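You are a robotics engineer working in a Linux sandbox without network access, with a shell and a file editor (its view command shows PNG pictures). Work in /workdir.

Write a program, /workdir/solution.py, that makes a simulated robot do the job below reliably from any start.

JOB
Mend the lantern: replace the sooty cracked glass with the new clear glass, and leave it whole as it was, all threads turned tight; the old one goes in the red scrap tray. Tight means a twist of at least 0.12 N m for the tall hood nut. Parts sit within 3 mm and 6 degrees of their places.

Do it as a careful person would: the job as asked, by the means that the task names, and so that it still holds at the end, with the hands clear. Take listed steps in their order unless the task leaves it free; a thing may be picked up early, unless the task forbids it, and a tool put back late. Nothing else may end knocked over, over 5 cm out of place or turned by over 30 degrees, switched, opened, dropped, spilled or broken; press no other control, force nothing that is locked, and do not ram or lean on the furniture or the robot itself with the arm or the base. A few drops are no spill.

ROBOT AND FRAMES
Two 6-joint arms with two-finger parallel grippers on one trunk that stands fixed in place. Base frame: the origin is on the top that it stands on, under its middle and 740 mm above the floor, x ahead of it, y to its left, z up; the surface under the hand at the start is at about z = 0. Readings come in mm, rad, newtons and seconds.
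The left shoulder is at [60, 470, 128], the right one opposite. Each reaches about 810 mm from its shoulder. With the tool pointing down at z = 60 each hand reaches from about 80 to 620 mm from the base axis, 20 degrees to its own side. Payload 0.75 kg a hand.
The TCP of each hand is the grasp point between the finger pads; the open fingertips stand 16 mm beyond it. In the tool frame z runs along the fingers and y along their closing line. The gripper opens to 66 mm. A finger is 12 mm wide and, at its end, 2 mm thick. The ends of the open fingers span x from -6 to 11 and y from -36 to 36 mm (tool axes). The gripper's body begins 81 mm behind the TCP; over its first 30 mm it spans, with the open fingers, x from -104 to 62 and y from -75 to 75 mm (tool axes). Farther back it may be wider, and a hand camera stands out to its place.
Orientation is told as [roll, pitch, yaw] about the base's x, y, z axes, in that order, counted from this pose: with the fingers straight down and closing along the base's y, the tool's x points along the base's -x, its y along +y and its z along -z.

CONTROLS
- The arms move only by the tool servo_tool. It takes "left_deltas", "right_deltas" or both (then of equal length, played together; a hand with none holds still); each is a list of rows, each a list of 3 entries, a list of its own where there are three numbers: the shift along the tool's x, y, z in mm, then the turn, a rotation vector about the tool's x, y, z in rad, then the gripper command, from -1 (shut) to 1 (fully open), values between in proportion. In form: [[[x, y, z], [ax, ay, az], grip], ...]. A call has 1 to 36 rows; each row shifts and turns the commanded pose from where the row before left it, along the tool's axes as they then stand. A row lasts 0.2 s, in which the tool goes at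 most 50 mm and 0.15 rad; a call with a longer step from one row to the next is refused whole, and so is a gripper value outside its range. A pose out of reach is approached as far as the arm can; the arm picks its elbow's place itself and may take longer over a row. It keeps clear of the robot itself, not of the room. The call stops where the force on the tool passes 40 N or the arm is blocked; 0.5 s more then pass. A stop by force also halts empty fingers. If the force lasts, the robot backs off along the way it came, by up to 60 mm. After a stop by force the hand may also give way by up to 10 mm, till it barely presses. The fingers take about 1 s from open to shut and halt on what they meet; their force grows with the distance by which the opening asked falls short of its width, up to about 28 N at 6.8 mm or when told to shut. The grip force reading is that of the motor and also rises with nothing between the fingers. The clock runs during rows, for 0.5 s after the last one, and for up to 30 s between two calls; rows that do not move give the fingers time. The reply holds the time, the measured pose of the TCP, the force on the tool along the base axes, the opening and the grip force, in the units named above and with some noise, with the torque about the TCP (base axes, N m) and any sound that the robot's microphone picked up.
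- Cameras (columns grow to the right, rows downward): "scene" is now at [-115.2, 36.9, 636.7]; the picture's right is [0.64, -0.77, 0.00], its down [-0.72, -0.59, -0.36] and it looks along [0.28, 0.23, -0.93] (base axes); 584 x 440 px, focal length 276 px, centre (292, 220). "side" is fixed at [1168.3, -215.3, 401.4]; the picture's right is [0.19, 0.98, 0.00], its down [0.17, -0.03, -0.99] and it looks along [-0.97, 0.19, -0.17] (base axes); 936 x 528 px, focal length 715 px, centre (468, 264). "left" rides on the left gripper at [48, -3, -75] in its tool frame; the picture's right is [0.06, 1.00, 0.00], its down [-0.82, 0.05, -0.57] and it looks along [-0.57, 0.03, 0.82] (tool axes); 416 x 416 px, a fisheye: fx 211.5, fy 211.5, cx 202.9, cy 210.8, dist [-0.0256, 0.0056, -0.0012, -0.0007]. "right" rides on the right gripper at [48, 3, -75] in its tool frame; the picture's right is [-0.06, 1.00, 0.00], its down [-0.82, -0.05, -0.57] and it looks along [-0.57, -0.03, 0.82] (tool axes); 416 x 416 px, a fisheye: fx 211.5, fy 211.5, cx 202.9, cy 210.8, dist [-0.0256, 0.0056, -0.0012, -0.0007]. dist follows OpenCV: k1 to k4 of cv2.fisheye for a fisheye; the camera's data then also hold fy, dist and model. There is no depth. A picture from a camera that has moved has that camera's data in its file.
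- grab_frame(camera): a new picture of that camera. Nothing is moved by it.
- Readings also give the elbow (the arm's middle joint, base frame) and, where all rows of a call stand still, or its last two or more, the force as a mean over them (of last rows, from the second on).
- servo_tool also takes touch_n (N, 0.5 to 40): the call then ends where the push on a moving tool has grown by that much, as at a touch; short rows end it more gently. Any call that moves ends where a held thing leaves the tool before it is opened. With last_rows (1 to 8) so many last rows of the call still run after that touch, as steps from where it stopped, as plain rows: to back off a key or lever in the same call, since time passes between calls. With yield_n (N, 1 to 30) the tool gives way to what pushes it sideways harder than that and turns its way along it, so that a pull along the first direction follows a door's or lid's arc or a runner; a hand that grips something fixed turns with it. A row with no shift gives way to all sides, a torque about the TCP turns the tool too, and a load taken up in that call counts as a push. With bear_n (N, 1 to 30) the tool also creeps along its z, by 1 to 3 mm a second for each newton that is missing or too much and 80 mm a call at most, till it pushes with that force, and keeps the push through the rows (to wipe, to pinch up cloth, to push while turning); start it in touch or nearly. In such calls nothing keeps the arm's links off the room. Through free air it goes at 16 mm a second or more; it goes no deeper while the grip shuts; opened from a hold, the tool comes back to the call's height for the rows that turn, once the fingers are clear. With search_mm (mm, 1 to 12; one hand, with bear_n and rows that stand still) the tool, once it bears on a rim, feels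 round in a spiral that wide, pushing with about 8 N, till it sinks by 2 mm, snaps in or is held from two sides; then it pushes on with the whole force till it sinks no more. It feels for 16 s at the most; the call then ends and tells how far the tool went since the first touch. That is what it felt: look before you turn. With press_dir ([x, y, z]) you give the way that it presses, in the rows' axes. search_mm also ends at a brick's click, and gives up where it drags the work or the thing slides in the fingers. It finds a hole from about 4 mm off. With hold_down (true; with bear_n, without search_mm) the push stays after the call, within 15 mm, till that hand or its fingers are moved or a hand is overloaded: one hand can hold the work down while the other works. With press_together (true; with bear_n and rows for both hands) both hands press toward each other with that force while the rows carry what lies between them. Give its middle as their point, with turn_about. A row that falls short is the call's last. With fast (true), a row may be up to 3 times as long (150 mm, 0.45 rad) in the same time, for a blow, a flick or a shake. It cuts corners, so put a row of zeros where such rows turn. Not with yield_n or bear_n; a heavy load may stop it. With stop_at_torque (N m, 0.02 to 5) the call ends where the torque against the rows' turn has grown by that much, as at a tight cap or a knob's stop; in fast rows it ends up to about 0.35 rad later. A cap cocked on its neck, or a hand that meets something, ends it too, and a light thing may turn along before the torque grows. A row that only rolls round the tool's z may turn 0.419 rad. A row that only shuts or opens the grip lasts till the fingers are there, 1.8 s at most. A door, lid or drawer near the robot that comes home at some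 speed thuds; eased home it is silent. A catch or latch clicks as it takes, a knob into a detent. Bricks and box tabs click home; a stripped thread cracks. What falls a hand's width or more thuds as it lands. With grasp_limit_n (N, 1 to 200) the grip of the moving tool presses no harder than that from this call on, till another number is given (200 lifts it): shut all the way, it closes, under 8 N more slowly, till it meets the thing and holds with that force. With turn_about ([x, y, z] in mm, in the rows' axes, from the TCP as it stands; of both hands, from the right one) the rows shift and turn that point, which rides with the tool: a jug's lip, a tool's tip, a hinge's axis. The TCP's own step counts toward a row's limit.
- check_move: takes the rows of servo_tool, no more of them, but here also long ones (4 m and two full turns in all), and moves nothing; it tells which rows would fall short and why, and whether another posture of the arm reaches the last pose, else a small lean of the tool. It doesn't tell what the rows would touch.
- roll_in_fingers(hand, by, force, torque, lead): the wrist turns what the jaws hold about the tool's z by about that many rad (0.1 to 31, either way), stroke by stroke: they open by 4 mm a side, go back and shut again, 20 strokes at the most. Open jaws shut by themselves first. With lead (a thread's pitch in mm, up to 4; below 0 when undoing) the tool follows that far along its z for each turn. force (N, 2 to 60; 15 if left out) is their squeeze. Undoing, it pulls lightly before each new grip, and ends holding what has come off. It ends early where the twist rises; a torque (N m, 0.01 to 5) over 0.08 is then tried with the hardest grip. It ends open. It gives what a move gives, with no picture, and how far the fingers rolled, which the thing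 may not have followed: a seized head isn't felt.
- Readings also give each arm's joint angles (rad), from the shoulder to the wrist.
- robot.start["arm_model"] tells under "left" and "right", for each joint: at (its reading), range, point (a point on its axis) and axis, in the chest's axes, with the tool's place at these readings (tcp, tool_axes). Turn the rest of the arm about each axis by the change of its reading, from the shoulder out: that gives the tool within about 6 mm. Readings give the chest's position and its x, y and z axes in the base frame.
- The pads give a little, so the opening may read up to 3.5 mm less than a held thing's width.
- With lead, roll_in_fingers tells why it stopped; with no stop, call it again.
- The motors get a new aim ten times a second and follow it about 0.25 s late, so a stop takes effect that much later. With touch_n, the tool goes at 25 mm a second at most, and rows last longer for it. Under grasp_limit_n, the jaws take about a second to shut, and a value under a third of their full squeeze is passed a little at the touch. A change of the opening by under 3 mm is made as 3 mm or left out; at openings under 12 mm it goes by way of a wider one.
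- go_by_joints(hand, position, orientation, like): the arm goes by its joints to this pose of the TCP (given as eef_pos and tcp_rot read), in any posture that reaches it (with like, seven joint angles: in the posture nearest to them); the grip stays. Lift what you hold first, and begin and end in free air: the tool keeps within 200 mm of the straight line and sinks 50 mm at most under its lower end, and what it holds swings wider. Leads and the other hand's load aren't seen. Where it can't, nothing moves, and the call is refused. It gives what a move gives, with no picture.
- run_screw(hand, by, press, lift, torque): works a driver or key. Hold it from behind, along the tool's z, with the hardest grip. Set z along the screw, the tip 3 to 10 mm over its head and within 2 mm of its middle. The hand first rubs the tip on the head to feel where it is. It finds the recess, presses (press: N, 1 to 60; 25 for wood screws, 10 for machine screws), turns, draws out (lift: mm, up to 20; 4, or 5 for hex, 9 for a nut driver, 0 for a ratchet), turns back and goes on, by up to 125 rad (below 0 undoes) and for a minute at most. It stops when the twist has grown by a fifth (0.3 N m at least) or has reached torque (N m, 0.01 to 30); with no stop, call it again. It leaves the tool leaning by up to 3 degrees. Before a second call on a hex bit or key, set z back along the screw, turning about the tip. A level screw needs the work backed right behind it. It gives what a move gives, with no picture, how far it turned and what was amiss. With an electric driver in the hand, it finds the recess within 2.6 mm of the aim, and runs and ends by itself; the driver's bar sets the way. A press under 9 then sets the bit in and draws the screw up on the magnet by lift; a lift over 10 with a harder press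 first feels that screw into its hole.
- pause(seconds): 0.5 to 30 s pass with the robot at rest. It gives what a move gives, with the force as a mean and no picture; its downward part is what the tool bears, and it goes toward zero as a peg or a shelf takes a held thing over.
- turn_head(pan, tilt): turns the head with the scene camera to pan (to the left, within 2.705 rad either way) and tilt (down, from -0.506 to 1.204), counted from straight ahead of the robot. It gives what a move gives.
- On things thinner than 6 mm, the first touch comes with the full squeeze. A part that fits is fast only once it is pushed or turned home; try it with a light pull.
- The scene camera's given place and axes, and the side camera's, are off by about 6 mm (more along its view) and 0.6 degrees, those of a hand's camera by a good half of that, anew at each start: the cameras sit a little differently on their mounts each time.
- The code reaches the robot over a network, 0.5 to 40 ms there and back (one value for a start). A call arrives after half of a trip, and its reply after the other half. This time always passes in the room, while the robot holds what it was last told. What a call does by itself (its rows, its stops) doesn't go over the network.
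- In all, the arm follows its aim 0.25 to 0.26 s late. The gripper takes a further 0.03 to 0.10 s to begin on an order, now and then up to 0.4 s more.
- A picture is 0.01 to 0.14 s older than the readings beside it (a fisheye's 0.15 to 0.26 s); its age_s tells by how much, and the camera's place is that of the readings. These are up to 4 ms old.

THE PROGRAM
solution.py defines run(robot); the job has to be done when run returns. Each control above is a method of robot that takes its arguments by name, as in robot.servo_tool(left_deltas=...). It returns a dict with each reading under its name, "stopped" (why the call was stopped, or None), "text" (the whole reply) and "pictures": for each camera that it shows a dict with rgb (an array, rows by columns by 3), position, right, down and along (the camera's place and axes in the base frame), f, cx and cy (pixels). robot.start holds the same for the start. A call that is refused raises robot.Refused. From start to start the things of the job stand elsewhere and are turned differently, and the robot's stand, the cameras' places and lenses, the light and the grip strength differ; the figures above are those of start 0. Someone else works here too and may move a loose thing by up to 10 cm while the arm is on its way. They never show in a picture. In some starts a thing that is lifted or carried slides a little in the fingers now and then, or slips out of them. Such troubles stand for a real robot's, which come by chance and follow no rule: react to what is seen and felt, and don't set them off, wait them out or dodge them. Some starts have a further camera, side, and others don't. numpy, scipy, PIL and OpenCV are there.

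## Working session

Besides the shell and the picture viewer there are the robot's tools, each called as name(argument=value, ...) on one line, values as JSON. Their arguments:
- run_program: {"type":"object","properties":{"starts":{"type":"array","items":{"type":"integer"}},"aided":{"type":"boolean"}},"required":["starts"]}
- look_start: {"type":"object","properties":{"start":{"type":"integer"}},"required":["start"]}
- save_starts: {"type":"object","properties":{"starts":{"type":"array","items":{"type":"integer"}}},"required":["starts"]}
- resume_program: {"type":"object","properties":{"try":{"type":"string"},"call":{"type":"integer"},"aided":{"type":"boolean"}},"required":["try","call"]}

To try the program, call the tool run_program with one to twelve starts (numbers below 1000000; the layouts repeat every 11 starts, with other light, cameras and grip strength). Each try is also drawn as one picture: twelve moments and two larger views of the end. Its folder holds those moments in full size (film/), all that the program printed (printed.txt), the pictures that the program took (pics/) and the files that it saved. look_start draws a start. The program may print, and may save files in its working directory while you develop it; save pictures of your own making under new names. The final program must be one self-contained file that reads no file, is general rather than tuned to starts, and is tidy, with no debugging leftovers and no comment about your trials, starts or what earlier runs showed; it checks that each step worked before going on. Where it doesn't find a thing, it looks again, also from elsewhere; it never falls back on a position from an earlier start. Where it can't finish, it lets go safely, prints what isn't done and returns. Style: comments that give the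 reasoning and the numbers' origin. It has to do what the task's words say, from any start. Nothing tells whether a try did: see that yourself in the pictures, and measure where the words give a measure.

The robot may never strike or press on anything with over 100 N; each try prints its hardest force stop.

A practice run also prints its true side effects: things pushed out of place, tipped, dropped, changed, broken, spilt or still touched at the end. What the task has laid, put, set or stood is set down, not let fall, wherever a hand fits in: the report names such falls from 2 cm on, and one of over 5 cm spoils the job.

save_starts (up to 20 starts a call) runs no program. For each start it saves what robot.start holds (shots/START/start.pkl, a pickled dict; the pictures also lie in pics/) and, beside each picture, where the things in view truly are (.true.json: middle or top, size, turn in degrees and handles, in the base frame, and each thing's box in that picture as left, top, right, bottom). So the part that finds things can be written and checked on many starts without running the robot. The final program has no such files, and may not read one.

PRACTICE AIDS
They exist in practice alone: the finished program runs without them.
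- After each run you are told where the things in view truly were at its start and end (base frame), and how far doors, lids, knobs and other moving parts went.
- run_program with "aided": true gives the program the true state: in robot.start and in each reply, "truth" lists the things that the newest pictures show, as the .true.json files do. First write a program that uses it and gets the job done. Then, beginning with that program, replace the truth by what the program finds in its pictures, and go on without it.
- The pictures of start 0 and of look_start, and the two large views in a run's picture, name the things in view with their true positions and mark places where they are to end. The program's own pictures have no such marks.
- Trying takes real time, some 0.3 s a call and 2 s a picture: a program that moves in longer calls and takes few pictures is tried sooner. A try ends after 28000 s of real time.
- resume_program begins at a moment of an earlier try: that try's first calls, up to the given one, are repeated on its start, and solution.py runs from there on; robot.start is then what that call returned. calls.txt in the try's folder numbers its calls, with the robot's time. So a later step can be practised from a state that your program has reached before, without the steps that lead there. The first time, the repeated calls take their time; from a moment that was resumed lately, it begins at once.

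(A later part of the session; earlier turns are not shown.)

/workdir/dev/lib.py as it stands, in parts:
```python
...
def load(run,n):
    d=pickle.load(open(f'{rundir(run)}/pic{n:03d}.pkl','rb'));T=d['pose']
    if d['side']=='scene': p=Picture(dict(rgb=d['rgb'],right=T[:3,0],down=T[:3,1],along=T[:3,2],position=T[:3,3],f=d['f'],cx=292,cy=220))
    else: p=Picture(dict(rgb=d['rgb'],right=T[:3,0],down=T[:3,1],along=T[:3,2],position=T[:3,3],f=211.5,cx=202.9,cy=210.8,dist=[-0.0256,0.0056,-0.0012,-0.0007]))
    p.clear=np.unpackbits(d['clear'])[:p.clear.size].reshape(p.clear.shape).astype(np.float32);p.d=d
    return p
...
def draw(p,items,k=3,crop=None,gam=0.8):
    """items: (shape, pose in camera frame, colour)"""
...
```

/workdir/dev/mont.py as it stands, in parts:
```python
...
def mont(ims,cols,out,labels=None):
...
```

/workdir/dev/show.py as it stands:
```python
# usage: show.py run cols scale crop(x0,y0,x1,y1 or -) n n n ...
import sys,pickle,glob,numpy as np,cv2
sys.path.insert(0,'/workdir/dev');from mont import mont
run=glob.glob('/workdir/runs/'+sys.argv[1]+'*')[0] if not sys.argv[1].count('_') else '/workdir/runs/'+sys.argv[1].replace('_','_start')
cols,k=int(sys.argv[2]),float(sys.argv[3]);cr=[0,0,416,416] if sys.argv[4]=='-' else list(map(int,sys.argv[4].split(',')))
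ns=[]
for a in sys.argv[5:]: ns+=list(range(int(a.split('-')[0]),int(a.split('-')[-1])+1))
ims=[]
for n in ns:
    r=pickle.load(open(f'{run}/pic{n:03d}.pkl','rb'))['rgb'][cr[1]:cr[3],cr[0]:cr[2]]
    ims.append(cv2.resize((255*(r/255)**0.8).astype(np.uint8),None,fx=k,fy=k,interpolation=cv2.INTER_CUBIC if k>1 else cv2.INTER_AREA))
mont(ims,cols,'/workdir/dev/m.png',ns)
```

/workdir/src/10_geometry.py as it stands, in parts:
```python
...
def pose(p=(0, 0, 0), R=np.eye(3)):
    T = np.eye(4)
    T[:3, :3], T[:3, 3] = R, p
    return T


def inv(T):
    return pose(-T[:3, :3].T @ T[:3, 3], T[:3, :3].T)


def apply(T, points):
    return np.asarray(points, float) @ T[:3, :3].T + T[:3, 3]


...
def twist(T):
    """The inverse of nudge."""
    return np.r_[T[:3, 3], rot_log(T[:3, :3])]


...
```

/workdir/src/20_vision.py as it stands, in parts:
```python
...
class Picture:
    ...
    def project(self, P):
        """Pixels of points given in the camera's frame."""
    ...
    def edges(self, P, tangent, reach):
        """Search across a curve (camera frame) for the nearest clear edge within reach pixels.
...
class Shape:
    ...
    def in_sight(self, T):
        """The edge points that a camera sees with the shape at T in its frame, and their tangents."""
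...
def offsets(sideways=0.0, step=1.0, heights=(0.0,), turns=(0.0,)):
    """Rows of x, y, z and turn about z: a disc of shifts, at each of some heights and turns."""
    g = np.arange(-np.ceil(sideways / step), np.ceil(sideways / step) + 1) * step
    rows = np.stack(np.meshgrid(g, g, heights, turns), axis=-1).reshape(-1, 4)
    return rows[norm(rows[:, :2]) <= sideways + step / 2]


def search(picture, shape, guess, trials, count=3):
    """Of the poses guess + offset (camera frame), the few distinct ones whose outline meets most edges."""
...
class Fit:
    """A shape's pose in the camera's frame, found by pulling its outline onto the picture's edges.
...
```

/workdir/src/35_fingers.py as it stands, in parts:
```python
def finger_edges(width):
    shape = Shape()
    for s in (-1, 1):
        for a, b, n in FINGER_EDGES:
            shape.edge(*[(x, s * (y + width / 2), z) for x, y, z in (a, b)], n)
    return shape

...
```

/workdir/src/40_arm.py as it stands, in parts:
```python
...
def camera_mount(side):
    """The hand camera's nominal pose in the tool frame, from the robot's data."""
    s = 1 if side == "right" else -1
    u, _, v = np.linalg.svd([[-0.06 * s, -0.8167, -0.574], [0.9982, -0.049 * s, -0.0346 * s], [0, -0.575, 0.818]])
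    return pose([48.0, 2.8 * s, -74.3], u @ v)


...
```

```bash
cd /workdir; ls runs; grep -n "STEP" runs/014_start4/log.txt | cut -c1-120; tail -n 60 runs/014_start4/log.txt | cut -c1-200
```

```text
002_start0
003_start1
003_start10
003_start12
003_start3
003_start5
003_start9
004_start3
004_start5
005_start3
006_start3
007_start3
008_start3
009_start3
010_start3
010_start8
011_start22
011_start23
011_start24
011_start25
011_start26
011_start27
011_start28
011_start29
011_start30
011_start31
011_start32
012_start6
013_start1
013_start3
014_start0
014_start1
014_start10
014_start3
014_start4
014_start6
1:[0 0s p0] STEP 0 find the things real 0 cpu 1
27:[11 13s p0] STEP 1 look the lantern over real 17 cpu 1
42:[41 57s p10] STEP 2 take off the first nut real 80 cpu 5
87:[171 219s p25] STEP 3 take off the second nut real 477 cpu 9
161:[349 453s p51] STEP 4 take off the hood real 1013 cpu 15
176:[387 499s p56] STEP 5 take off the collar real 1084 cpu 16
191:[425 547s p61] STEP 6 put the old glass in the tray real 1155 cpu 17
214:[475 607s p70] STEP 7 put on the new glass real 1252 cpu 19
[485 619s p73] fingers 0 [0. 0. 0.]
[489 628s p74] sight board 1.00 160 [-29.7   5.1  -4.4  -1.3   1.6   3.3]
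[489 628s p74]   cal 0.27 [-1.3 -0.4  0.6  1.   1.4 -0.2] [ 1.  -0.5 -8.3] [-90.7 143.2   8. ]
[492 633s p75] sight board 0.86 160 [-2.5 -1.3  0.   0.7 -1.2  0.5]
[492 633s p75]   cal 2.39 [-1.3 -0.2  1.6  0.5 -0.7 -1.5] [  0.7  -0.4 -16. ] [-90.4 143.1   8. ]
[495 638s p76] sight board 0.93 160 [ 3.7  4.  -0.5  0.2  1.7 -0.3]
[495 638s p76]   cal 7.05 [-1.9  0.5  1.1  0.8 -0.4 -5. ] [  0.9   1.7 -17.7] [-91.1 144.7   8. ]
[498 645s p77] sight board 0.90 156 [-3.3  1.5 -0.5 -0.3  1.5 -0.1]
[498 645s p77]   cal 6.77 [-2.   0.6  1.1  1.1  0.1 -5.2] [  0.8   3.6 -17. ] [-91.3 144.4   8. ]
[501 653s p78] sight board 0.94 160 [ 3.3 -1.7 -0.2  0.6  0.7 -0.2]
[501 653s p78]   cal 7.61 [-1.7  0.7  0.8  0.8  0.2 -5.3] [  2.6   4.6 -15.8] [-90.  144.4   8. ]
[504 658s p79] sight board 0.85 143 [-1.8  0.3  0.6 -0.6 -0.3  0.2]
[504 658s p79]   cal 7.52 [-1.7  0.4  0.1  0.9  0.8 -5.3] [  2.7   2.7 -12.8] [-90.4 143.9   8. ]
[507 663s p80] sight board 0.92 145 [ 0.4 -1.4  2.2 -1.3 -1.6  0.3]
[507 663s p80]   cal 0.33 [-0.8 -0.3  0.6  1.4 -0.3 -0. ] [ 0.2 -1.3 -3.8] [-99.6 137.4   8. ]
[510 668s p81] sight board 0.89 160 [-0.2  4.9 -6.7  0.1  2.9 -0.8]
[510 668s p81]   cal 3.91 [-1.2 -1.3  1.   0.9  1.6 -2.3] [-0.5  0.1 -2.3] [-96.5 146.    8. ]
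[513 673s p82] sight board 0.97 160 [-0.4 -1.1 -0.8  0.4  1.3 -0.1]
[513 673s p82]   cal 6.14 [-1.1 -0.3  0.4  0.7  1.9 -3.7] [-0.4  1.1 -6.7] [-95.1 146.5   8. ]
[516 676s p83] sight board 0.86 160 [-5.2 -1.6 -0.5 -0.7 -1.6  0.9]
[516 676s p83]   cal 4.78 [-0.3 -0.8  2.4  0.5 -0.3 -4.1] [  9.4   2.8 -13. ] [-91.6 144.3   8. ]
[519 680s p84] sight board 0.95 160 [ 3.4  0.6  0.   0.3  2.2 -0.1]
[519 680s p84]   cal 8.43 [-0.7 -0.   0.9  0.5  0.9 -4.5] [  3.9   2.5 -11.2] [-93.5 145.3   8. ]
[522 686s p85] sight board 0.91 160 [ 3.5 -0.5  0.5 -0.8  1.  -0.1]
[522 686s p85]   cal 9.79 [-1.   0.4  0.5  0.7  1.5 -4.9] [  1.4   0.7 -12.2] [-93.8 147.4   8. ]
[525 694s p86] sight board 0.95 160 [ 2.  -0.4 -0.2  0.4  0.5 -0.1]
[525 694s p86]   cal 0.43 [-0.5  0.1  0.1  0.7  2.3 -0.9] [ 0.6  0.5 -7.6] [-95.5 152.3   8. ]
[528 701s p87] sight board 0.78 147 [-4.6 -5.7 -2.4 -0.2  0.6  0.1]
[528 701s p87]   cal 1.24 [-0.2  1.2 -0.4  0.8  1.9 -0.8] [  2.7  -0.2 -13.2] [-96.1 146.8   8. ]
[531 707s p88] sight board 0.92 149 [ 1.6 -2.9  1.   0.7 -2.6  0.1]
[531 707s p88]   cal 6.12 [-0.3  0.4  0.3  0.4  1.7 -5.4] [  3.   -0.1 -11.4] [-95.2 146.9   8. ]
[534 711s p89] sight board 0.89 160 [ 0.9  0.1 -0.1  0.2  1.  -0.2]
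[534 711s p89]   cal 7.01 [-0.3  0.6  0.4  0.4  1.5 -5.7] [  3.    1.5 -13.3] [-94.7 147.4   8. ]
[537 714s p90] sight board 0.98 160 [ 0.2 -0.3  0.1 -0.2 -0.  -0. ]
[537 714s p90]   cal 6.89 [-0.3  0.5  0.5  0.4  1.5 -5.6] [  3.1   1.5 -13.1] [-94.9 147.6   8. ]
[540 718s p91] sight board 0.86 160 [-1.9  1.   0.4 -1.8 -2.2  1. ]
[540 718s p91]   cal 7.79 [-0.3  0.2  1.   0.6  0.8 -5.2] [  4.2   1.9 -13.9] [-95.2 147.6   8. ]
[543 722s p92] sight board 0.95 160 [ 2.1  0.5  0.5 -0.   0.9 -0.2]
[543 722s p92]   cal 0.29 [-0.4 -0.   0.2  0.6  2.4 -1.1] [ 0.4  1.  -6.3] [-97.5 150.    8. ]
[546 729s p93] sight board 0.89 160 [-0.  -2.7  0.3  0.1  0.2  0. ]
[546 729s p93]   cal 0.43 [-0.3  0.1  0.3  0.7  2.3 -1.1] [ 1.9  0.2 -8.1] [-96.2 151.3   8. ]
[549 738s p94] sight board 0.91 160 [ 0.4 -0.2 -0.2 -0.1  0.1  0. ]
[549 738s p94]   cal 0.51 [-0.3  0.1  0.2  0.7  2.4 -1.3] [ 2.1 -0.  -7.9] [-96.2 151.5   8. ]
[552 744s p95] sight board 0.85 151 [-0.7 -4.  -1.6 -0.6 -0.5  0.5]
[552 744s p95]   cal 1.82 [-0.4  0.7 -1.5  0.8  3.3 -5.5] [ 2.5 -2.4 -4.3] [-98.4 145.6   8. ]
[555 748s p96] sight board 0.94 149 [-2.4  0.3  1.8 -0.6 -2.2  0.1]
[555 748s p96]   cal 7.94 [-0.4  0.6 -0.5  0.7  2.2 -5.5] [ 2.1 -0.3 -8.4] [-97.6 147.2   8. ]
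[558 752s p97] sight board 0.91 160 [ 0.7 -0.3 -0.8  0.4  0.8 -0.2]
[558 752s p97]   cal 8.33 [-0.4  0.5 -0.1  0.7  2.1 -5.4] [ 2.   0.2 -9.1] [-97.  148.4   8. ]
[558 752s p97] Traceback (most recent call last):
  File "solution.py", line 1672, in drive
    step()
    ~~~~^^
  File "solution.py", line 1451, in bring
    self.calibrate(arm, self.tray if thing is self.old else self.board)
    ~~~~~~~~~~~~~~^^^^^^^^^^^^^^^^^^^^^^^^^^^^^^^^^^^^^^^^^^^^^^^^^^^^^
  File "solution.py", line 1271, in calibrate
    raise Trouble("the %s arm gets no steady view of the %s" % (arm.side, mark.name))
<run_path>.Trouble: the left arm gets no steady view of the board
```

```bash
cd /workdir; grep -n "STEP" runs/014_start6/log.txt | cut -c1-120; tail -n 70 runs/014_start6/log.txt | cut -c1-200
```

```text
1:[0 0s p0] STEP 0 find the things real 0 cpu 1
27:[9 9s p0] STEP 1 look the lantern over real 13 cpu 2
41:[36 49s p9] STEP 2 take off the first nut real 73 cpu 5
86:[172 218s p24] STEP 3 take off the second nut real 490 cpu 8
157:[357 441s p48] STEP 4 take off the hood real 1030 cpu 14
172:[394 487s p53] STEP 5 take off the collar real 1101 cpu 15
187:[428 527s p58] STEP 6 put the old glass in the tray real 1170 cpu 16
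[406 504s p55] shut p [  62.7 -130.5  156.6] tilt [0.1 0.2] roll -0.24 F [-0.   0.1  3.2] tw -0.010 w 37.40 9.90
[409 507s p56]   held collar 0.80 231 [ 0.2  0.2  0.2  0.   0.8 -0.1] 37.40
[412 513s p57]   held collar 0.90 231 [-0.1 -0.   0.3  0.2 -0.5 -0. ] 37.40
[420 520s p57]   steered [-0.2 -0.2 -1.5] [-0.2  0.   0.1]
[424 523s p57]   pushes [-0.5  2.7  2.5  2.2  1.9  2.5  2.2  4.3  7.2] [13.  10.5  8.8  6.7  5.2  3.7  1.5  1.5 -0.1 -2. ]
[424 523s p57] lowered -2.126342100389401 p [-209.2 -319.9   18.1] tilt [ 0.3 -0. ] roll 0.01 F [-1.1 -0.5  7.2] tw -0.029 w 37.40 9.90
[428 527s p58] near collar 0.88 269 [-0.  -0.2  0.2 -0.2 -0.7  0.1] [-209.5 -319.9   17.1]
[428 527s p58] left collar [-209.5 -319.9   17.1] -0.00 T(-213,-320,19 y-30 t0)
[428 527s p58] STEP 6 put the old glass in the tray real 1170 cpu 16
[428 527s p58] bring old glass left tray
[439 545s p61] fingers 3 [-0.  -3.1  5.5]
[442 552s p62] sight tray 0.96 160 [ 8.2 13.2 -6.1  3.9 -1.2  1.7]
[442 552s p62]   cal 7.47 [ 0.8  0.1 -1.  -3.9  1.  -0.4] [-0.  -3.1  5.5] [ 97.8 279.   25. ]
[445 558s p63] sight tray 0.99 160 [-1.   1.1  0.7  0.4  0.7 -0.3]
[445 558s p63]   cal 7.53 [ 0.8  0.7 -1.2 -4.   1.1 -0.6] [-0.  -3.1  5.4] [ 98.  278.2  25. ]
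[448 563s p64] sight tray 0.97 160 [-0.4  0.4 -1.6  0.3  0.1 -0.2]
[448 563s p64]   cal 7.50 [ 0.7  0.2 -1.1 -4.   1.4 -0.3] [-0.  -3.1  5.4] [ 97.6 280.5  25. ]
[451 568s p65] sight tray 0.96 160 [ 4.  -2.1 -1.   0.3  0.5 -0. ]
[451 568s p65]   cal 8.21 [ 0.8  0.1 -1.4 -4.2  1.7 -0.6] [-0.1 -3.   5.4] [ 98.4 282.6  25. ]
[454 574s p66] sight tray 0.96 158 [-0.   5.5 -0.6 -0.6  0.  -0.1]
[454 574s p66]   cal 13.03 [ 0.7 -0.  -1.3 -4.   1.7 -0.6] [-0.2 -3.1  5.3] [ 96.9 282.7  25. ]
[457 580s p67] sight tray 1.00 160 [ 1.4 -2.1  0.2  0.7 -0.5 -0.1]
[457 580s p67]   cal 13.24 [ 0.6 -0.  -1.1 -4.1  1.6 -1.4] [-0.3 -3.1  5.3] [ 97.2 283.   24.9]
[460 585s p68] sight tray 1.00 160 [-1.1  4.  -0.2 -0.  -0.7 -0.5]
[460 585s p68]   cal 7.48 [ 0.1 -0.2 -0.9 -4.2  1.  -0.6] [-0.  -3.1  5.5] [ 98.  277.6  25. ]
[463 590s p69] sight tray 0.98 160 [ 1.3 -3.7 -1.   0.4  0.7  0.4]
[463 590s p69]   cal 7.25 [ 0.4 -0.3 -1.1 -4.4  0.9  1.9] [-0.  -3.   5.4] [ 99.6 278.7  25. ]
[466 595s p70] sight tray 0.97 160 [-0.3 -3.1  0.7 -0.   0.3  0.2]
[466 595s p70]   cal 9.06 [ 0.4 -0.1 -1.2 -4.3  1.1 -0.3] [-0.  -3.   5.4] [100.3 279.8  25. ]
[469 598s p71] sight tray 1.00 160 [-1.2  0.5  1.1 -0.1  0.9 -0. ]
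[469 598s p71]   cal 8.70 [ 0.3  0.2 -1.3 -4.1  1.2 -0.4] [-0.1 -3.   5.4] [ 99.5 279.9  25. ]
[472 602s p72] sight tray 0.99 160 [-0.9  0.1 -0.5  0.2  0.1 -0. ]
[472 602s p72]   cal 8.82 [ 0.3  0.1 -1.2 -4.1  1.3 -0.5] [-0.1 -3.   5.4] [ 99.5 279.9  25. ]
[475 606s p73] sight tray 0.99 160 [ 3.5 -2.1 -0.4 -0.1  0.9  0. ]
[475 606s p73]   cal 8.77 [ 0.3  0.3 -1.5 -4.2  1.3 -0.6] [-0.1 -2.9  5.3] [ 99.7 280.4  25. ]
[478 613s p74] sight tray 0.95 160 [-0.   4.4 -0.4 -0.5  0.4  0. ]
[478 613s p74]   cal 7.49 [-0.4 -0.  -1.2 -3.8  1.7 -0.2] [-0.  -3.1  5.5] [ 95.3 280.3  25. ]
[481 620s p75] sight tray 0.97 160 [ 1.3 -7.3  0.6  1.2 -0.4 -0.1]
[481 620s p75]   cal 7.17 [ -0.8   0.1  -1.3  -3.9   1.5 -17.9] [ 0.  -3.   5.4] [ 97.5 281.4  25. ]
[484 627s p76] sight tray 0.98 160 [-6.9 -0.6  1.  -2.1  2.3  0. ]
[484 627s p76]   cal 10.57 [-0.1  0.5 -1.4 -4.1  1.2 -0.9] [ 0.  -3.   5.4] [ 98.8 278.6  25. ]
[487 630s p77] sight tray 0.96 160 [-0.4 -2.8 -1.   0.1  0.1  0.2]
[487 630s p77]   cal 9.35 [-0.   0.2 -1.2 -4.   1.3  0.4] [-0.  -2.9  5.4] [ 98.9 279.8  25. ]
[490 634s p78] sight tray 1.00 160 [ 0.5 -1.6  0.7  0.2 -0.1  0.4]
[490 634s p78]   cal 12.04 [ 0.   0.2 -1.1 -4.   1.3 -0.2] [-0.  -3.   5.4] [ 99.5 280.4  24.9]
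[493 637s p79] sight tray 0.97 160 [-1.3  0.5  1.6  0.   0.3  0. ]
[493 637s p79]   cal 11.45 [-0.   0.2 -1.3 -4.   1.3 -0.5] [-0.  -2.9  5.3] [ 99.1 280.7  24.9]
[496 640s p80] sight tray 0.99 160 [-1.3 -0.2 -0.5  0.8  0.1 -0. ]
[496 640s p80]   cal 7.48 [ 0.3 -0.  -1.2 -4.5  1.8 -0. ] [-0.  -3.1  5.5] [101.6 282.2  25. ]
[499 647s p81] sight tray 1.00 160 [ 4.5 -1.6 -0.  -0.2  0.5 -0.1]
[499 647s p81]   cal 6.95 [ 0.3 -0.2 -1.1 -4.4  2.   1.1] [-0.1 -3.   5.4] [100.4 285.7  25. ]
[502 655s p82] sight tray 0.98 158 [-0.6  5.6 -0.2 -0.6 -0.3 -0. ]
[502 655s p82]   cal 12.76 [ 0.2  0.  -1.2 -4.2  1.8  1.8] [-0.2 -3.   5.4] [ 99.4 283.   25. ]
[505 661s p83] sight tray 0.99 160 [ 1.6 -2.6  0.9  0.5 -0.4  0.1]
[505 661s p83]   cal 13.33 [-0.1 -0.4 -0.8 -4.3  1.8 -4.8] [-0.3 -3.1  5.3] [100.  285.8  25. ]
[508 665s p84] sight tray 1.00 160 [-2.5  4.1 -0.2 -1.  -0.2 -0.3]
[508 665s p84]   cal 10.38 [ 0.1  0.9 -1.8 -4.3  1.1 -1.1] [-0.4 -3.   5.3] [100.8 277.8  25. ]
[511 669s p85] sight tray 1.00 160 [-0.5 -0.8 -1.4  0.2 -0.   0.1]
[511 669s p85]   cal 11.16 [ 0.1  0.3 -1.3 -4.2  1.3 -0.2] [-0.5 -2.9  5.3] [100.  280.6  25. ]
[511 669s p85] Traceback (most recent call last):
  File "solution.py", line 1672, in drive
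    step()
    ~~~~^^
  File "solution.py", line 1451, in bring
    self.calibrate(arm, self.tray if thing is self.old else self.board)
    ~~~~~~~~~~~~~~^^^^^^^^^^^^^^^^^^^^^^^^^^^^^^^^^^^^^^^^^^^^^^^^^^^^^
  File "solution.py", line 1271, in calibrate
    raise Trouble("the %s arm gets no steady view of the %s" % (arm.side, mark.name))
<run_path>.Trouble: the left arm gets no steady view of the tray
```

```bash
cd /workdir/dev; cat > t14.py <<'E'
from lib import *
ims=[]
for run,ns in (('014_4',(71,72,73)),('014_6',(59,60,61))):
  for n in ns:
    p=load(run,n); side=p.d['side']; shape=finger_edges(p.d['width']); M=camera_mount(side)
    spread=[4,4,4,.005,.005,.005]
    fits=[Fit(p,shape,inv(M@pose([0,0,z])),spread,(9,6,4,2.5,1.5)) for z in (-8,0,8)]
    print(run,n,side,p.d['width'],[(round(f.support,2),twist(inv(M)@inv(f.pose))[:3].round(1).tolist()) for f in fits])
    f=max(fits,key=lambda f:f.support)
    ims.append(draw(p,[(shape,f.pose,(255,0,0))],k=1.5,crop=[0,150,416,416]))
mont(ims,3,'m.png')
E
python3 t14.py
```

```text
014_4 71 left 66.0 [(np.float64(0.67), [-0.3, -2.6, 1.8]), (np.float64(0.67), [-0.3, -2.6, 1.8]), (np.float64(0.52), [-0.5, -0.0, -0.7])]
014_4 72 left 29.9 [(np.float64(0.69), [0.4, -3.0, 5.5]), (np.float64(0.7), [0.4, -3.1, 5.5]), (np.float64(0.49), [0.2, 3.7, -3.7])]
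014_4 73 left 66.0 [(np.float64(0.7), [-0.2, -2.6, 1.8]), (np.float64(0.7), [-0.1, -2.5, 1.7]), (np.float64(0.52), [-0.8, 0.8, -1.5])]
014_6 59 left 65.9 [(np.float64(0.42), [0.4, 2.9, -8.5]), (np.float64(0.82), [-0.1, -3.2, 5.3]), (np.float64(0.49), [-1.4, -2.8, 9.8])]
014_6 60 left 30.0 [(np.float64(0.47), [-2.7, 2.5, -9.6]), (np.float64(0.28), [-1.8, 0.2, 0.8]), (np.float64(0.33), [-0.9, -2.9, 13.8])]
014_6 61 left 65.9 [(np.float64(0.49), [0.4, 3.1, -8.6]), (np.float64(0.86), [-0.1, -3.2, 5.3]), (np.float64(0.48), [-1.4, -2.7, 9.6])]
```

View /workdir/dev/m.png

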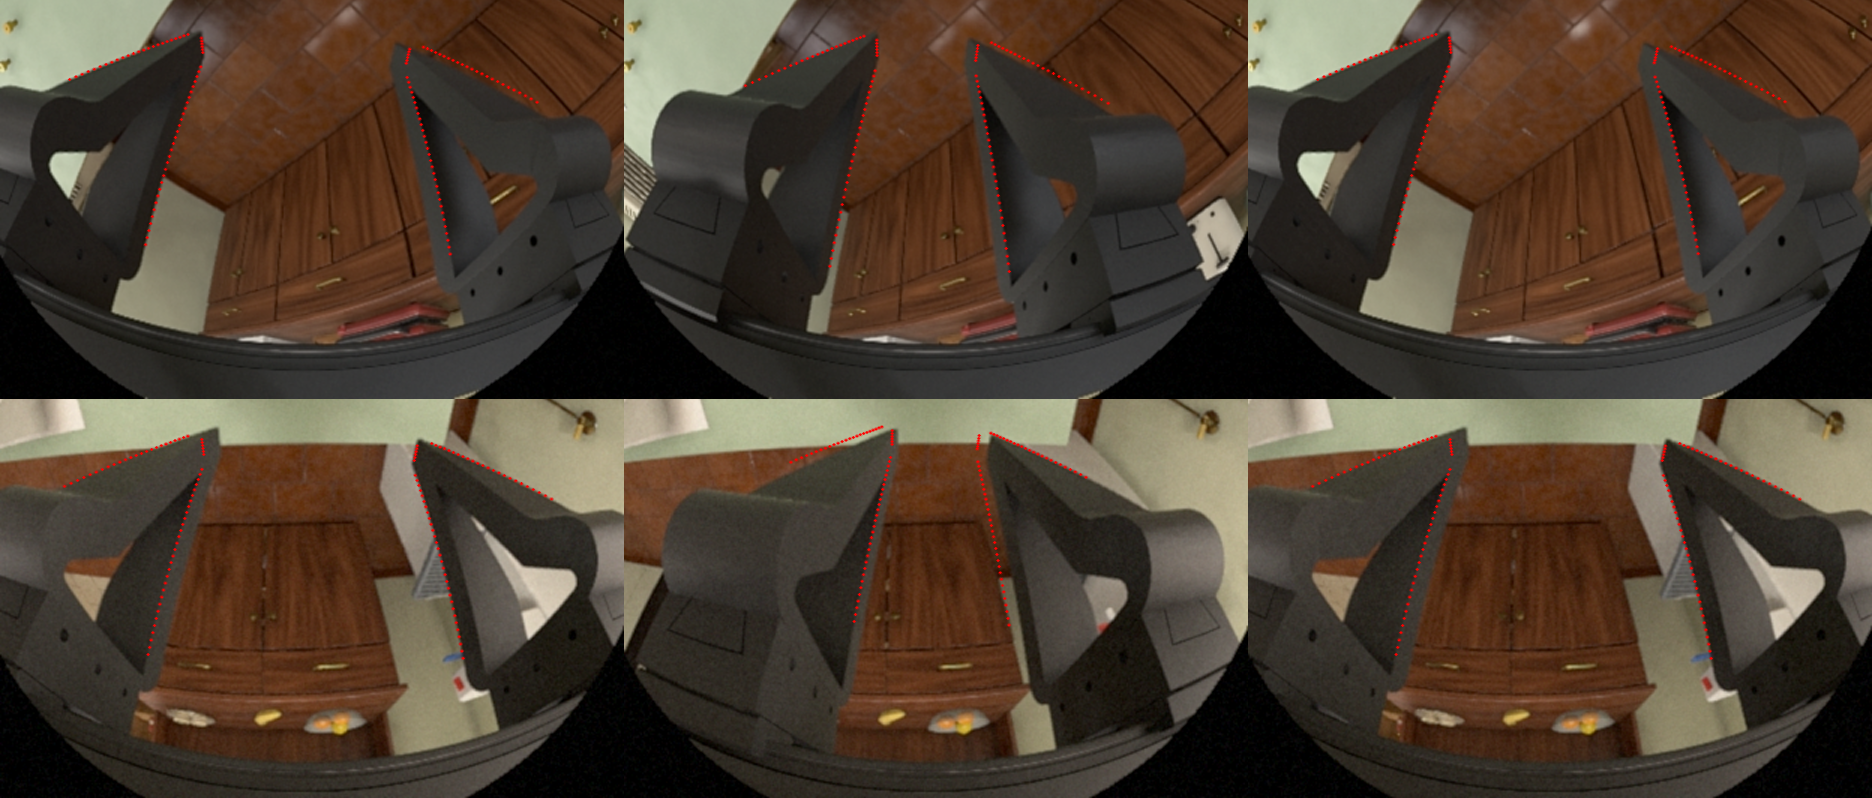

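```bash
cd /workdir/dev; cat > t15.py <<'E'
from lib import *
import re,os
def contrast(p,shape,T):
    P,t=shape.in_sight(T)
    uv,n,step=p.edges(apply(T,P),t@T[:3,:3].T,1.5)
    miss=np.abs(((p.project(apply(T,P))-uv)*n).sum(1))
    return np.mean(np.minimum(step/30,1)*(miss<0.6))
for d in sorted(glob.glob('/workdir/runs/014_*')+glob.glob('/workdir/runs/011_*')):
    run=os.path.basename(d).replace('start','')
    L=open(d+'/log.txt').read()
    for m in re.finditer(r'p(\d+)\] fingers (\d) (.*)',L):
        n0=int(m.group(1)); print(run,m.group(0))
        for n in range(n0-2,n0+4):
            try: p=load(run,n)
            except Exception as e: continue
            p.clear[:]=1
            side=p.d['side']; shape=finger_edges(p.d['width']); M=camera_mount(side)
            spread=[4,4,4,.005,.005,.005]
            st=search(p,shape,inv(M),offsets(8,1.0,np.arange(-16,17,2.0)),8)
            fits=[Fit(p,shape,T,spread,(4,2.5,1.5)) for T in st]
            sc=[contrast(p,shape,f.pose) for f in fits]
            o=np.argsort(sc)[::-1]
            print('   ',n,p.d['width'],[(int(i),round(float(fits[i].support),2),round(float(sc[i]),2),twist(inv(M)@inv(fits[i].pose))[:3].round(1).tolist()) for i in o[:2]])
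E
python3 t15.py 2>&1 | cut -c1-150 | head -150
```

```text
014_0 p3] fingers 3 [-1.1  1.9 -7.4]
    1 66.0 [(4, 0.79, 0.59, [-6.3, -1.8, 4.8]), (2, 0.78, 0.59, [-6.2, -1.8, 4.8])]
    2 29.9 [(3, 0.82, 0.58, [-5.7, -2.3, 9.3]), (7, 0.76, 0.54, [-2.7, -1.4, 7.4])]
    3 66.0 [(4, 0.79, 0.6, [-6.3, -1.8, 4.8]), (2, 0.8, 0.59, [-6.3, -1.8, 4.8])]
    4 66.0 [(0, 0.99, 0.98, [-1.3, 1.8, -7.0]), (2, 0.99, 0.98, [-1.3, 1.8, -7.0])]
    5 66.0 [(0, 1.0, 0.96, [-1.3, 1.8, -7.0]), (1, 1.0, 0.96, [-1.3, 1.8, -7.0])]
    6 66.0 [(3, 0.99, 0.91, [-1.3, 1.8, -7.1]), (2, 0.99, 0.91, [-1.3, 1.8, -7.1])]
014_1 p3] fingers 0 [0. 0. 0.]
    1 66.0 [(1, 0.96, 0.61, [-5.2, -2.7, 7.3]), (4, 0.96, 0.61, [-5.2, -2.7, 7.3])]
    2 29.9 [(0, 0.97, 0.6, [-5.1, -2.7, 7.6]), (5, 0.97, 0.6, [-5.1, -2.7, 7.6])]
    3 66.0 [(0, 0.96, 0.64, [-5.1, -2.7, 7.3]), (2, 0.96, 0.64, [-5.1, -2.7, 7.3])]
    4 66.0 [(0, 0.98, 0.86, [-5.0, -2.8, 7.4]), (7, 0.98, 0.86, [-5.0, -2.8, 7.4])]
    5 66.0 [(5, 0.92, 0.76, [-5.0, -2.8, 7.4]), (0, 0.92, 0.76, [-5.0, -2.8, 7.4])]
    6 66.0 [(5, 0.96, 0.83, [-5.1, -2.8, 7.4]), (2, 0.96, 0.83, [-5.1, -2.8, 7.4])]
014_10 p3] fingers 3 [1.7 0.5 1.9]
    1 66.0 [(4, 0.96, 0.89, [1.8, 0.5, 1.9]), (0, 0.96, 0.89, [1.8, 0.5, 1.9])]
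    2 30.0 [(2, 0.92, 0.85, [1.7, 0.7, 2.0]), (0, 0.92, 0.85, [1.7, 0.7, 2.0])]
    3 66.0 [(7, 0.97, 0.89, [1.8, 0.5, 2.0]), (0, 0.97, 0.89, [1.8, 0.5, 2.0])]
    4 66.0 [(3, 0.97, 0.9, [1.3, 0.6, 2.0]), (2, 0.97, 0.9, [1.3, 0.6, 2.0])]
    5 66.0 [(1, 0.93, 0.78, [1.3, 0.6, 2.0]), (0, 0.93, 0.78, [1.3, 0.6, 2.0])]
    6 66.0 [(4, 0.96, 0.85, [1.3, 0.6, 2.0]), (1, 0.96, 0.85, [1.3, 0.6, 2.0])]
014_3 p3] fingers 3 [0.8 1.  7.3]
    1 65.9 [(5, 0.86, 0.64, [-4.5, -2.9, 18.8]), (7, 0.87, 0.64, [-4.5, -2.9, 18.8])]
    2 30.1 [(5, 0.96, 0.52, [0.7, 1.4, 6.5]), (1, 0.96, 0.52, [0.8, 1.4, 6.5])]
    3 65.9 [(6, 0.82, 0.66, [-4.5, -2.9, 18.9]), (4, 0.97, 0.66, [0.8, 0.9, 7.5])]
    4 65.9 [(6, 1.0, 0.99, [0.8, 0.9, 7.6]), (3, 1.0, 0.99, [0.7, 0.9, 7.7])]
    5 65.9 [(7, 1.0, 0.99, [0.7, 0.8, 7.7]), (2, 1.0, 0.99, [0.7, 0.8, 7.7])]
    6 65.9 [(6, 0.93, 0.89, [0.6, 0.9, 7.7]), (0, 0.93, 0.89, [0.6, 0.9, 7.7])]
014_3 p57] fingers 3 [ 1.6 -1.3 -8.4]
    55 65.9 [(2, 0.97, 0.94, [1.6, -1.3, -8.3]), (1, 0.97, 0.94, [1.6, -1.3, -8.3])]
    56 30.1 [(1, 0.97, 0.9, [1.7, -1.2, -9.0]), (7, 0.97, 0.9, [1.7, -1.2, -9.0])]
    57 65.9 [(2, 0.97, 0.93, [1.6, -1.4, -8.3]), (0, 0.97, 0.93, [1.6, -1.4, -8.3])]
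    58 65.9 [(2, 0.98, 0.97, [1.5, -1.3, -8.2]), (0, 0.98, 0.97, [1.5, -1.3, -8.2])]
    59 65.9 [(1, 0.97, 0.91, [1.4, -1.4, -8.3]), (6, 0.97, 0.91, [1.4, -1.4, -8.3])]
    60 65.9 [(4, 1.0, 1.0, [1.5, -1.3, -8.2]), (5, 1.0, 1.0, [1.5, -1.3, -8.2])]
014_4 p3] fingers 3 [-0.2  2.3 -3.5]
    1 66.0 [(7, 0.97, 0.95, [-0.2, 2.3, -3.7]), (1, 0.97, 0.95, [-0.2, 2.3, -3.7])]
    2 29.9 [(7, 0.97, 0.91, [-0.1, 2.2, -2.8]), (1, 0.96, 0.91, [-0.1, 2.2, -2.8])]
    3 66.0 [(6, 0.97, 0.95, [-0.2, 2.3, -3.6]), (0, 0.97, 0.95, [-0.2, 2.3, -3.6])]
    4 66.0 [(0, 0.91, 0.78, [-0.3, 2.4, -3.7]), (4, 0.91, 0.78, [-0.3, 2.4, -3.7])]
    5 66.0 [(5, 0.92, 0.75, [-0.2, 2.3, -3.7]), (3, 0.92, 0.75, [-0.2, 2.3, -3.7])]
    6 66.0 [(3, 0.93, 0.81, [-0.4, 2.3, -3.7]), (4, 0.93, 0.81, [-0.4, 2.3, -3.7])]
014_4 p73] fingers 0 [0. 0. 0.]
    71 66.0 [(3, 0.8, 0.55, [-3.9, -4.2, 3.6]), (1, 0.94, 0.54, [1.6, -0.8, -7.6])]
    72 29.9 [(2, 0.97, 0.49, [1.5, -0.5, -7.8]), (7, 0.95, 0.49, [1.4, -0.5, -7.7])]
    73 66.0 [(2, 0.79, 0.58, [-4.0, -4.2, 3.6]), (3, 0.95, 0.57, [1.5, -0.8, -7.6])]
    74 66.0 [(0, 0.97, 0.93, [1.1, -0.8, -7.4]), (2, 0.97, 0.93, [1.1, -0.8, -7.4])]
    75 66.0 [(1, 0.93, 0.89, [1.2, -0.9, -7.3]), (7, 0.93, 0.89, [1.2, -0.9, -7.3])]
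    76 66.0 [(2, 1.0, 0.98, [1.2, -0.8, -7.3]), (1, 1.0, 0.98, [1.2, -0.8, -7.3])]
014_6 p3] fingers 3 [ 0.2 -1.4  2.5]
    1 65.9 [(1, 0.97, 0.66, [0.2, -1.4, 2.5]), (3, 0.97, 0.66, [0.2, -1.4, 2.5])]
    2 30.0 [(6, 0.97, 0.8, [0.2, -1.3, 2.3]), (4, 0.97, 0.8, [0.2, -1.3, 2.3])]
    3 65.9 [(7, 0.94, 0.64, [0.2, -1.4, 2.6]), (3, 0.94, 0.64, [0.2, -1.4, 2.6])]
    4 65.9 [(0, 0.97, 0.94, [0.1, -1.6, 2.8]), (1, 0.97, 0.94, [0.1, -1.6, 2.8])]
    5 65.9 [(2, 1.0, 0.99, [0.1, -1.6, 2.8]), (5, 1.0, 0.99, [0.1, -1.6, 2.8])]
    6 65.9 [(4, 1.0, 0.94, [0.2, -1.5, 2.8]), (1, 1.0, 0.94, [0.2, -1.5, 2.8])]
014_6 p61] fingers 3 [-0.  -3.1  5.5]
    59 65.9 [(2, 0.92, 0.75, [-5.1, -0.5, -3.6]), (1, 0.93, 0.75, [-5.1, -0.5, -3.6])]
    60 30.0 [(1, 0.93, 0.63, [-5.6, -0.2, -4.5]), (0, 0.93, 0.63, [-5.7, -0.2, -4.5])]
    61 65.9 [(1, 0.95, 0.75, [-5.1, -0.4, -3.7]), (0, 0.95, 0.75, [-5.1, -0.4, -3.7])]
    62 65.9 [(4, 0.98, 0.94, [-5.2, -0.6, -3.4]), (1, 0.98, 0.94, [-5.2, -0.6, -3.4])]
    63 65.9 [(7, 0.97, 0.93, [-5.3, -0.6, -3.4]), (0, 0.97, 0.93, [-5.3, -0.6, -3.4])]
    64 65.9 [(6, 0.97, 0.97, [-5.2, -0.7, -3.4]), (3, 0.98, 0.97, [-5.2, -0.7, -3.4])]
```

```bash
cd /workdir; grep -n "STEP" runs/014_start1/log.txt | cut -c1-120; tail -n 30 runs/014_start1/log.txt | cut -c1-200; echo; grep -n "p4[4-9]\]\|p5[0-3]\]" runs/014_start10/log.txt | cut -c1-260
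```

```text
1:[0 0s p0] STEP 0 find the things real 0 cpu 1
27:[11 17s p0] STEP 1 look the lantern over real 21 cpu 2
41:[38 59s p9] STEP 2 take off the first nut real 84 cpu 5
[204 279s p31]   own first nut 0.87 79 [ 0.3  0.   5.7  0.1 -0.1 -0. ]
[207 282s p31] STOP servo_tool {'touch_n': 20} stopped in row 6 (left hand): the force on the tool changed by as much as was asked; the commanded pose now lies on the row's line, as far along as th
[212 291s p32] near lantern 0.89 211 [ 0.1  0.5  0.3 -0.2  0.1 -0.1] [170.1  -4.9 148.9]
[212 291s p32]   own first nut 0.94 32 [-0.1  0.1  4.6  0.2 -0.1 -0. ]
[216 299s p33] near lantern 0.87 308 [-0.1 -0.6 -0.4  0.1 -0.3 -0. ] [169.6  -5.4 148.5]
[216 299s p33]   own first nut 0.95 81 [ 0.3  0.   5.3 -0.  -0.1  0. ]
[218 301s p33] STOP servo_tool {'touch_n': 20} stopped in row 3 (left hand): the force on the tool changed by as much as was asked; the commanded pose now lies on the row's line, as far along as th
[223 310s p34] near lantern 0.89 220 [ 0.   0.4  0.5 -0.   0.4  0.1] [169.9  -5.1 149. ]
[223 310s p34]   own first nut 0.91 35 [ 0.1 -0.   4.   0.  -0.  -0. ]
[227 318s p35] near lantern 0.85 305 [-0.  -0.3 -0.5  0.  -0.5 -0. ] [169.7  -5.3 148.6]
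[227 318s p35]   own first nut 0.89 79 [ 0.4 -0.   5.   0.1 -0.1 -0. ]
[230 321s p35] STOP servo_tool {'touch_n': 20} stopped in row 4 (left hand): the force on the tool changed by as much as was asked; the commanded pose now lies on the row's line, as far along as th
[235 330s p36] near lantern 0.92 212 [ 0.2  0.3  0.5 -0.1  0.4  0.1] [170.   -5.2 149.1]
[235 330s p36]   own first nut 0.83 29 [-0.8  0.3  5.6  0.2 -0.1 -0. ]
[239 338s p37] near lantern 0.82 302 [ 0.  -0.2 -0.6  0.2 -0.1 -0.1] [169.9  -5.3 148.5]
[239 338s p37]   own first nut 0.87 79 [ 0.3  0.   6.1  0.1 -0.1  0. ]
[241 340s p37] STOP servo_tool {'touch_n': 20} stopped in row 4 (left hand): the force on the tool changed by as much as was asked; the commanded pose now lies on the row's line, as far along as th
[243 342s p37] Traceback (most recent call last):
  File "solution.py", line 1672, in drive
    step()
    ~~~~^^
  File "solution.py", line 1609, in take_off
    self.unscrew(self.main, nut)
    ~~~~~~~~~~~~^^^^^^^^^^^^^^^^
  File "solution.py", line 1546, in unscrew
    angle = self.grip_nut(arm, nut, 0, NUT.squeeze)
  File "solution.py", line 1522, in grip_nut
    raise Trouble("the %s cannot be gripped" % nut.name)
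<run_path>.Trouble: the first nut cannot be gripped


144:[343 446s p44] near hood 0.88 155 [ 0.2  0.1  0.5 -0.  -0.2 -1. ] [ 450.3 -291.1   32.3]
145:[343 446s p44] left hood [ 450.3 -291.1   32.3] 0.00 T(454,-295,29 y29 t0)
146:[343 446s p44] STEP 5 take off the collar real 958 cpu 13
147:[343 446s p44] bring collar right [ 320. -440.]
148:[346 452s p45] near lantern 0.77 391 [ 0.  -0.1 -0.2 -0.4 -0.3 -0.1] [144.4 -33.3 149. ]
149:[346 452s p45]   own collar 0.76 280 [ 0.   0.  -0.1  0.  -0.  -0.1]
150:[346 452s p45] grip collar 1.34 -3.14 0.00
151:[350 458s p46] near lantern 0.69 363 [ 0.1  0.2  0.2  0.4  0.2 -0.1] [144.6 -33.1 149.2]
152:[350 458s p46]   own collar 0.69 267 [ 0.   0.   0.  -0.1 -0.1 -0.1]
153:[355 464s p46] shut p [144.6 -33.7 157.1] tilt [-0.3 -0.3] roll -1.25 F [-0.6 -3.3  0.9] tw 0.091 w 37.40 12.20
154:[358 467s p47]   held collar 0.63 230 [ 0.2 -0.5  0.2 -0.2  0.9  0.1] 37.40
155:[359 476s p47] STOP servo_tool {} stopped in row 35 (right hand): the held thing left the tool; the commanded pose is now the measured one
156:[363 479s p48]   held collar 0.37 148 [ -3.8  -4.5 -20.   -2.2  -5.2  -2.3] 0.00
157:[370 486s p48]   steered [ 0.5 -0.9 -0.9] [ 0.3 -0.3  0.2]
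158:[374 488s p48]   pushes [2.6 3.7 4.  2.5 3.4 1.5 2.7 3.2 6.8] [12.1 10.   8.2  7.1  5.6  4.2  0.9  0.9 -0.1 -1.8]
159:[374 488s p48] lowered -2.394062003981432 p [ 321.8 -438.5   18.3] tilt [-0.9 -0. ] roll 0.09 F [ 0.2 -1.8  6.8] tw 0.009 w 0.00 19.20
160:[378 497s p49] near collar 0.27 152 [-4.2 -1.7  1.6 -0.1  0.2  0.2] [ 326.  -436.8   18.2]
161:[378 497s p49] far collar 0.32 122 [ 332.3 -426.3   16.4] 0.41
162:[381 503s p50] near collar 0.23 211 [-1.2 -0.6  2.7 -0.2 -0.  -3.8] [ 323.  -437.8   19.3]
163:[381 503s p50] far collar 0.36 108 [ 350.4 -440.2   23.8] 0.08
164:[384 509s p51] near collar 0.26 124 [ 4.7 -0.8  1.8 -0.2 -0.1  5.5] [ 317.1 -437.6   18.4]
165:[384 509s p51] far collar 0.34 131 [ 447.7 -425.5   18.7] 0.19
166:[387 516s p52] near collar 0.15 288 [ 0.5 -3.2  1.9 -0.2 -0.1  2.8] [ 321.2 -435.2   18.5]
167:[387 516s p52] far collar 0.32 107 [ 362.5 -322.1   19.3] 0.07
168:[390 526s p53] near collar 0.13 288 [-4.6  3.3  2.9 -0.1  0.1 -1.6] [ 326.3 -441.8   19.5]
169:[390 526s p53] far collar 0.42 104 [ 376.3 -549.9   19.3] 0.04
```

```bash
cd /workdir/dev; python3 show.py 014_10 4 1.1 - 45-52
```

```text
(no output)
```

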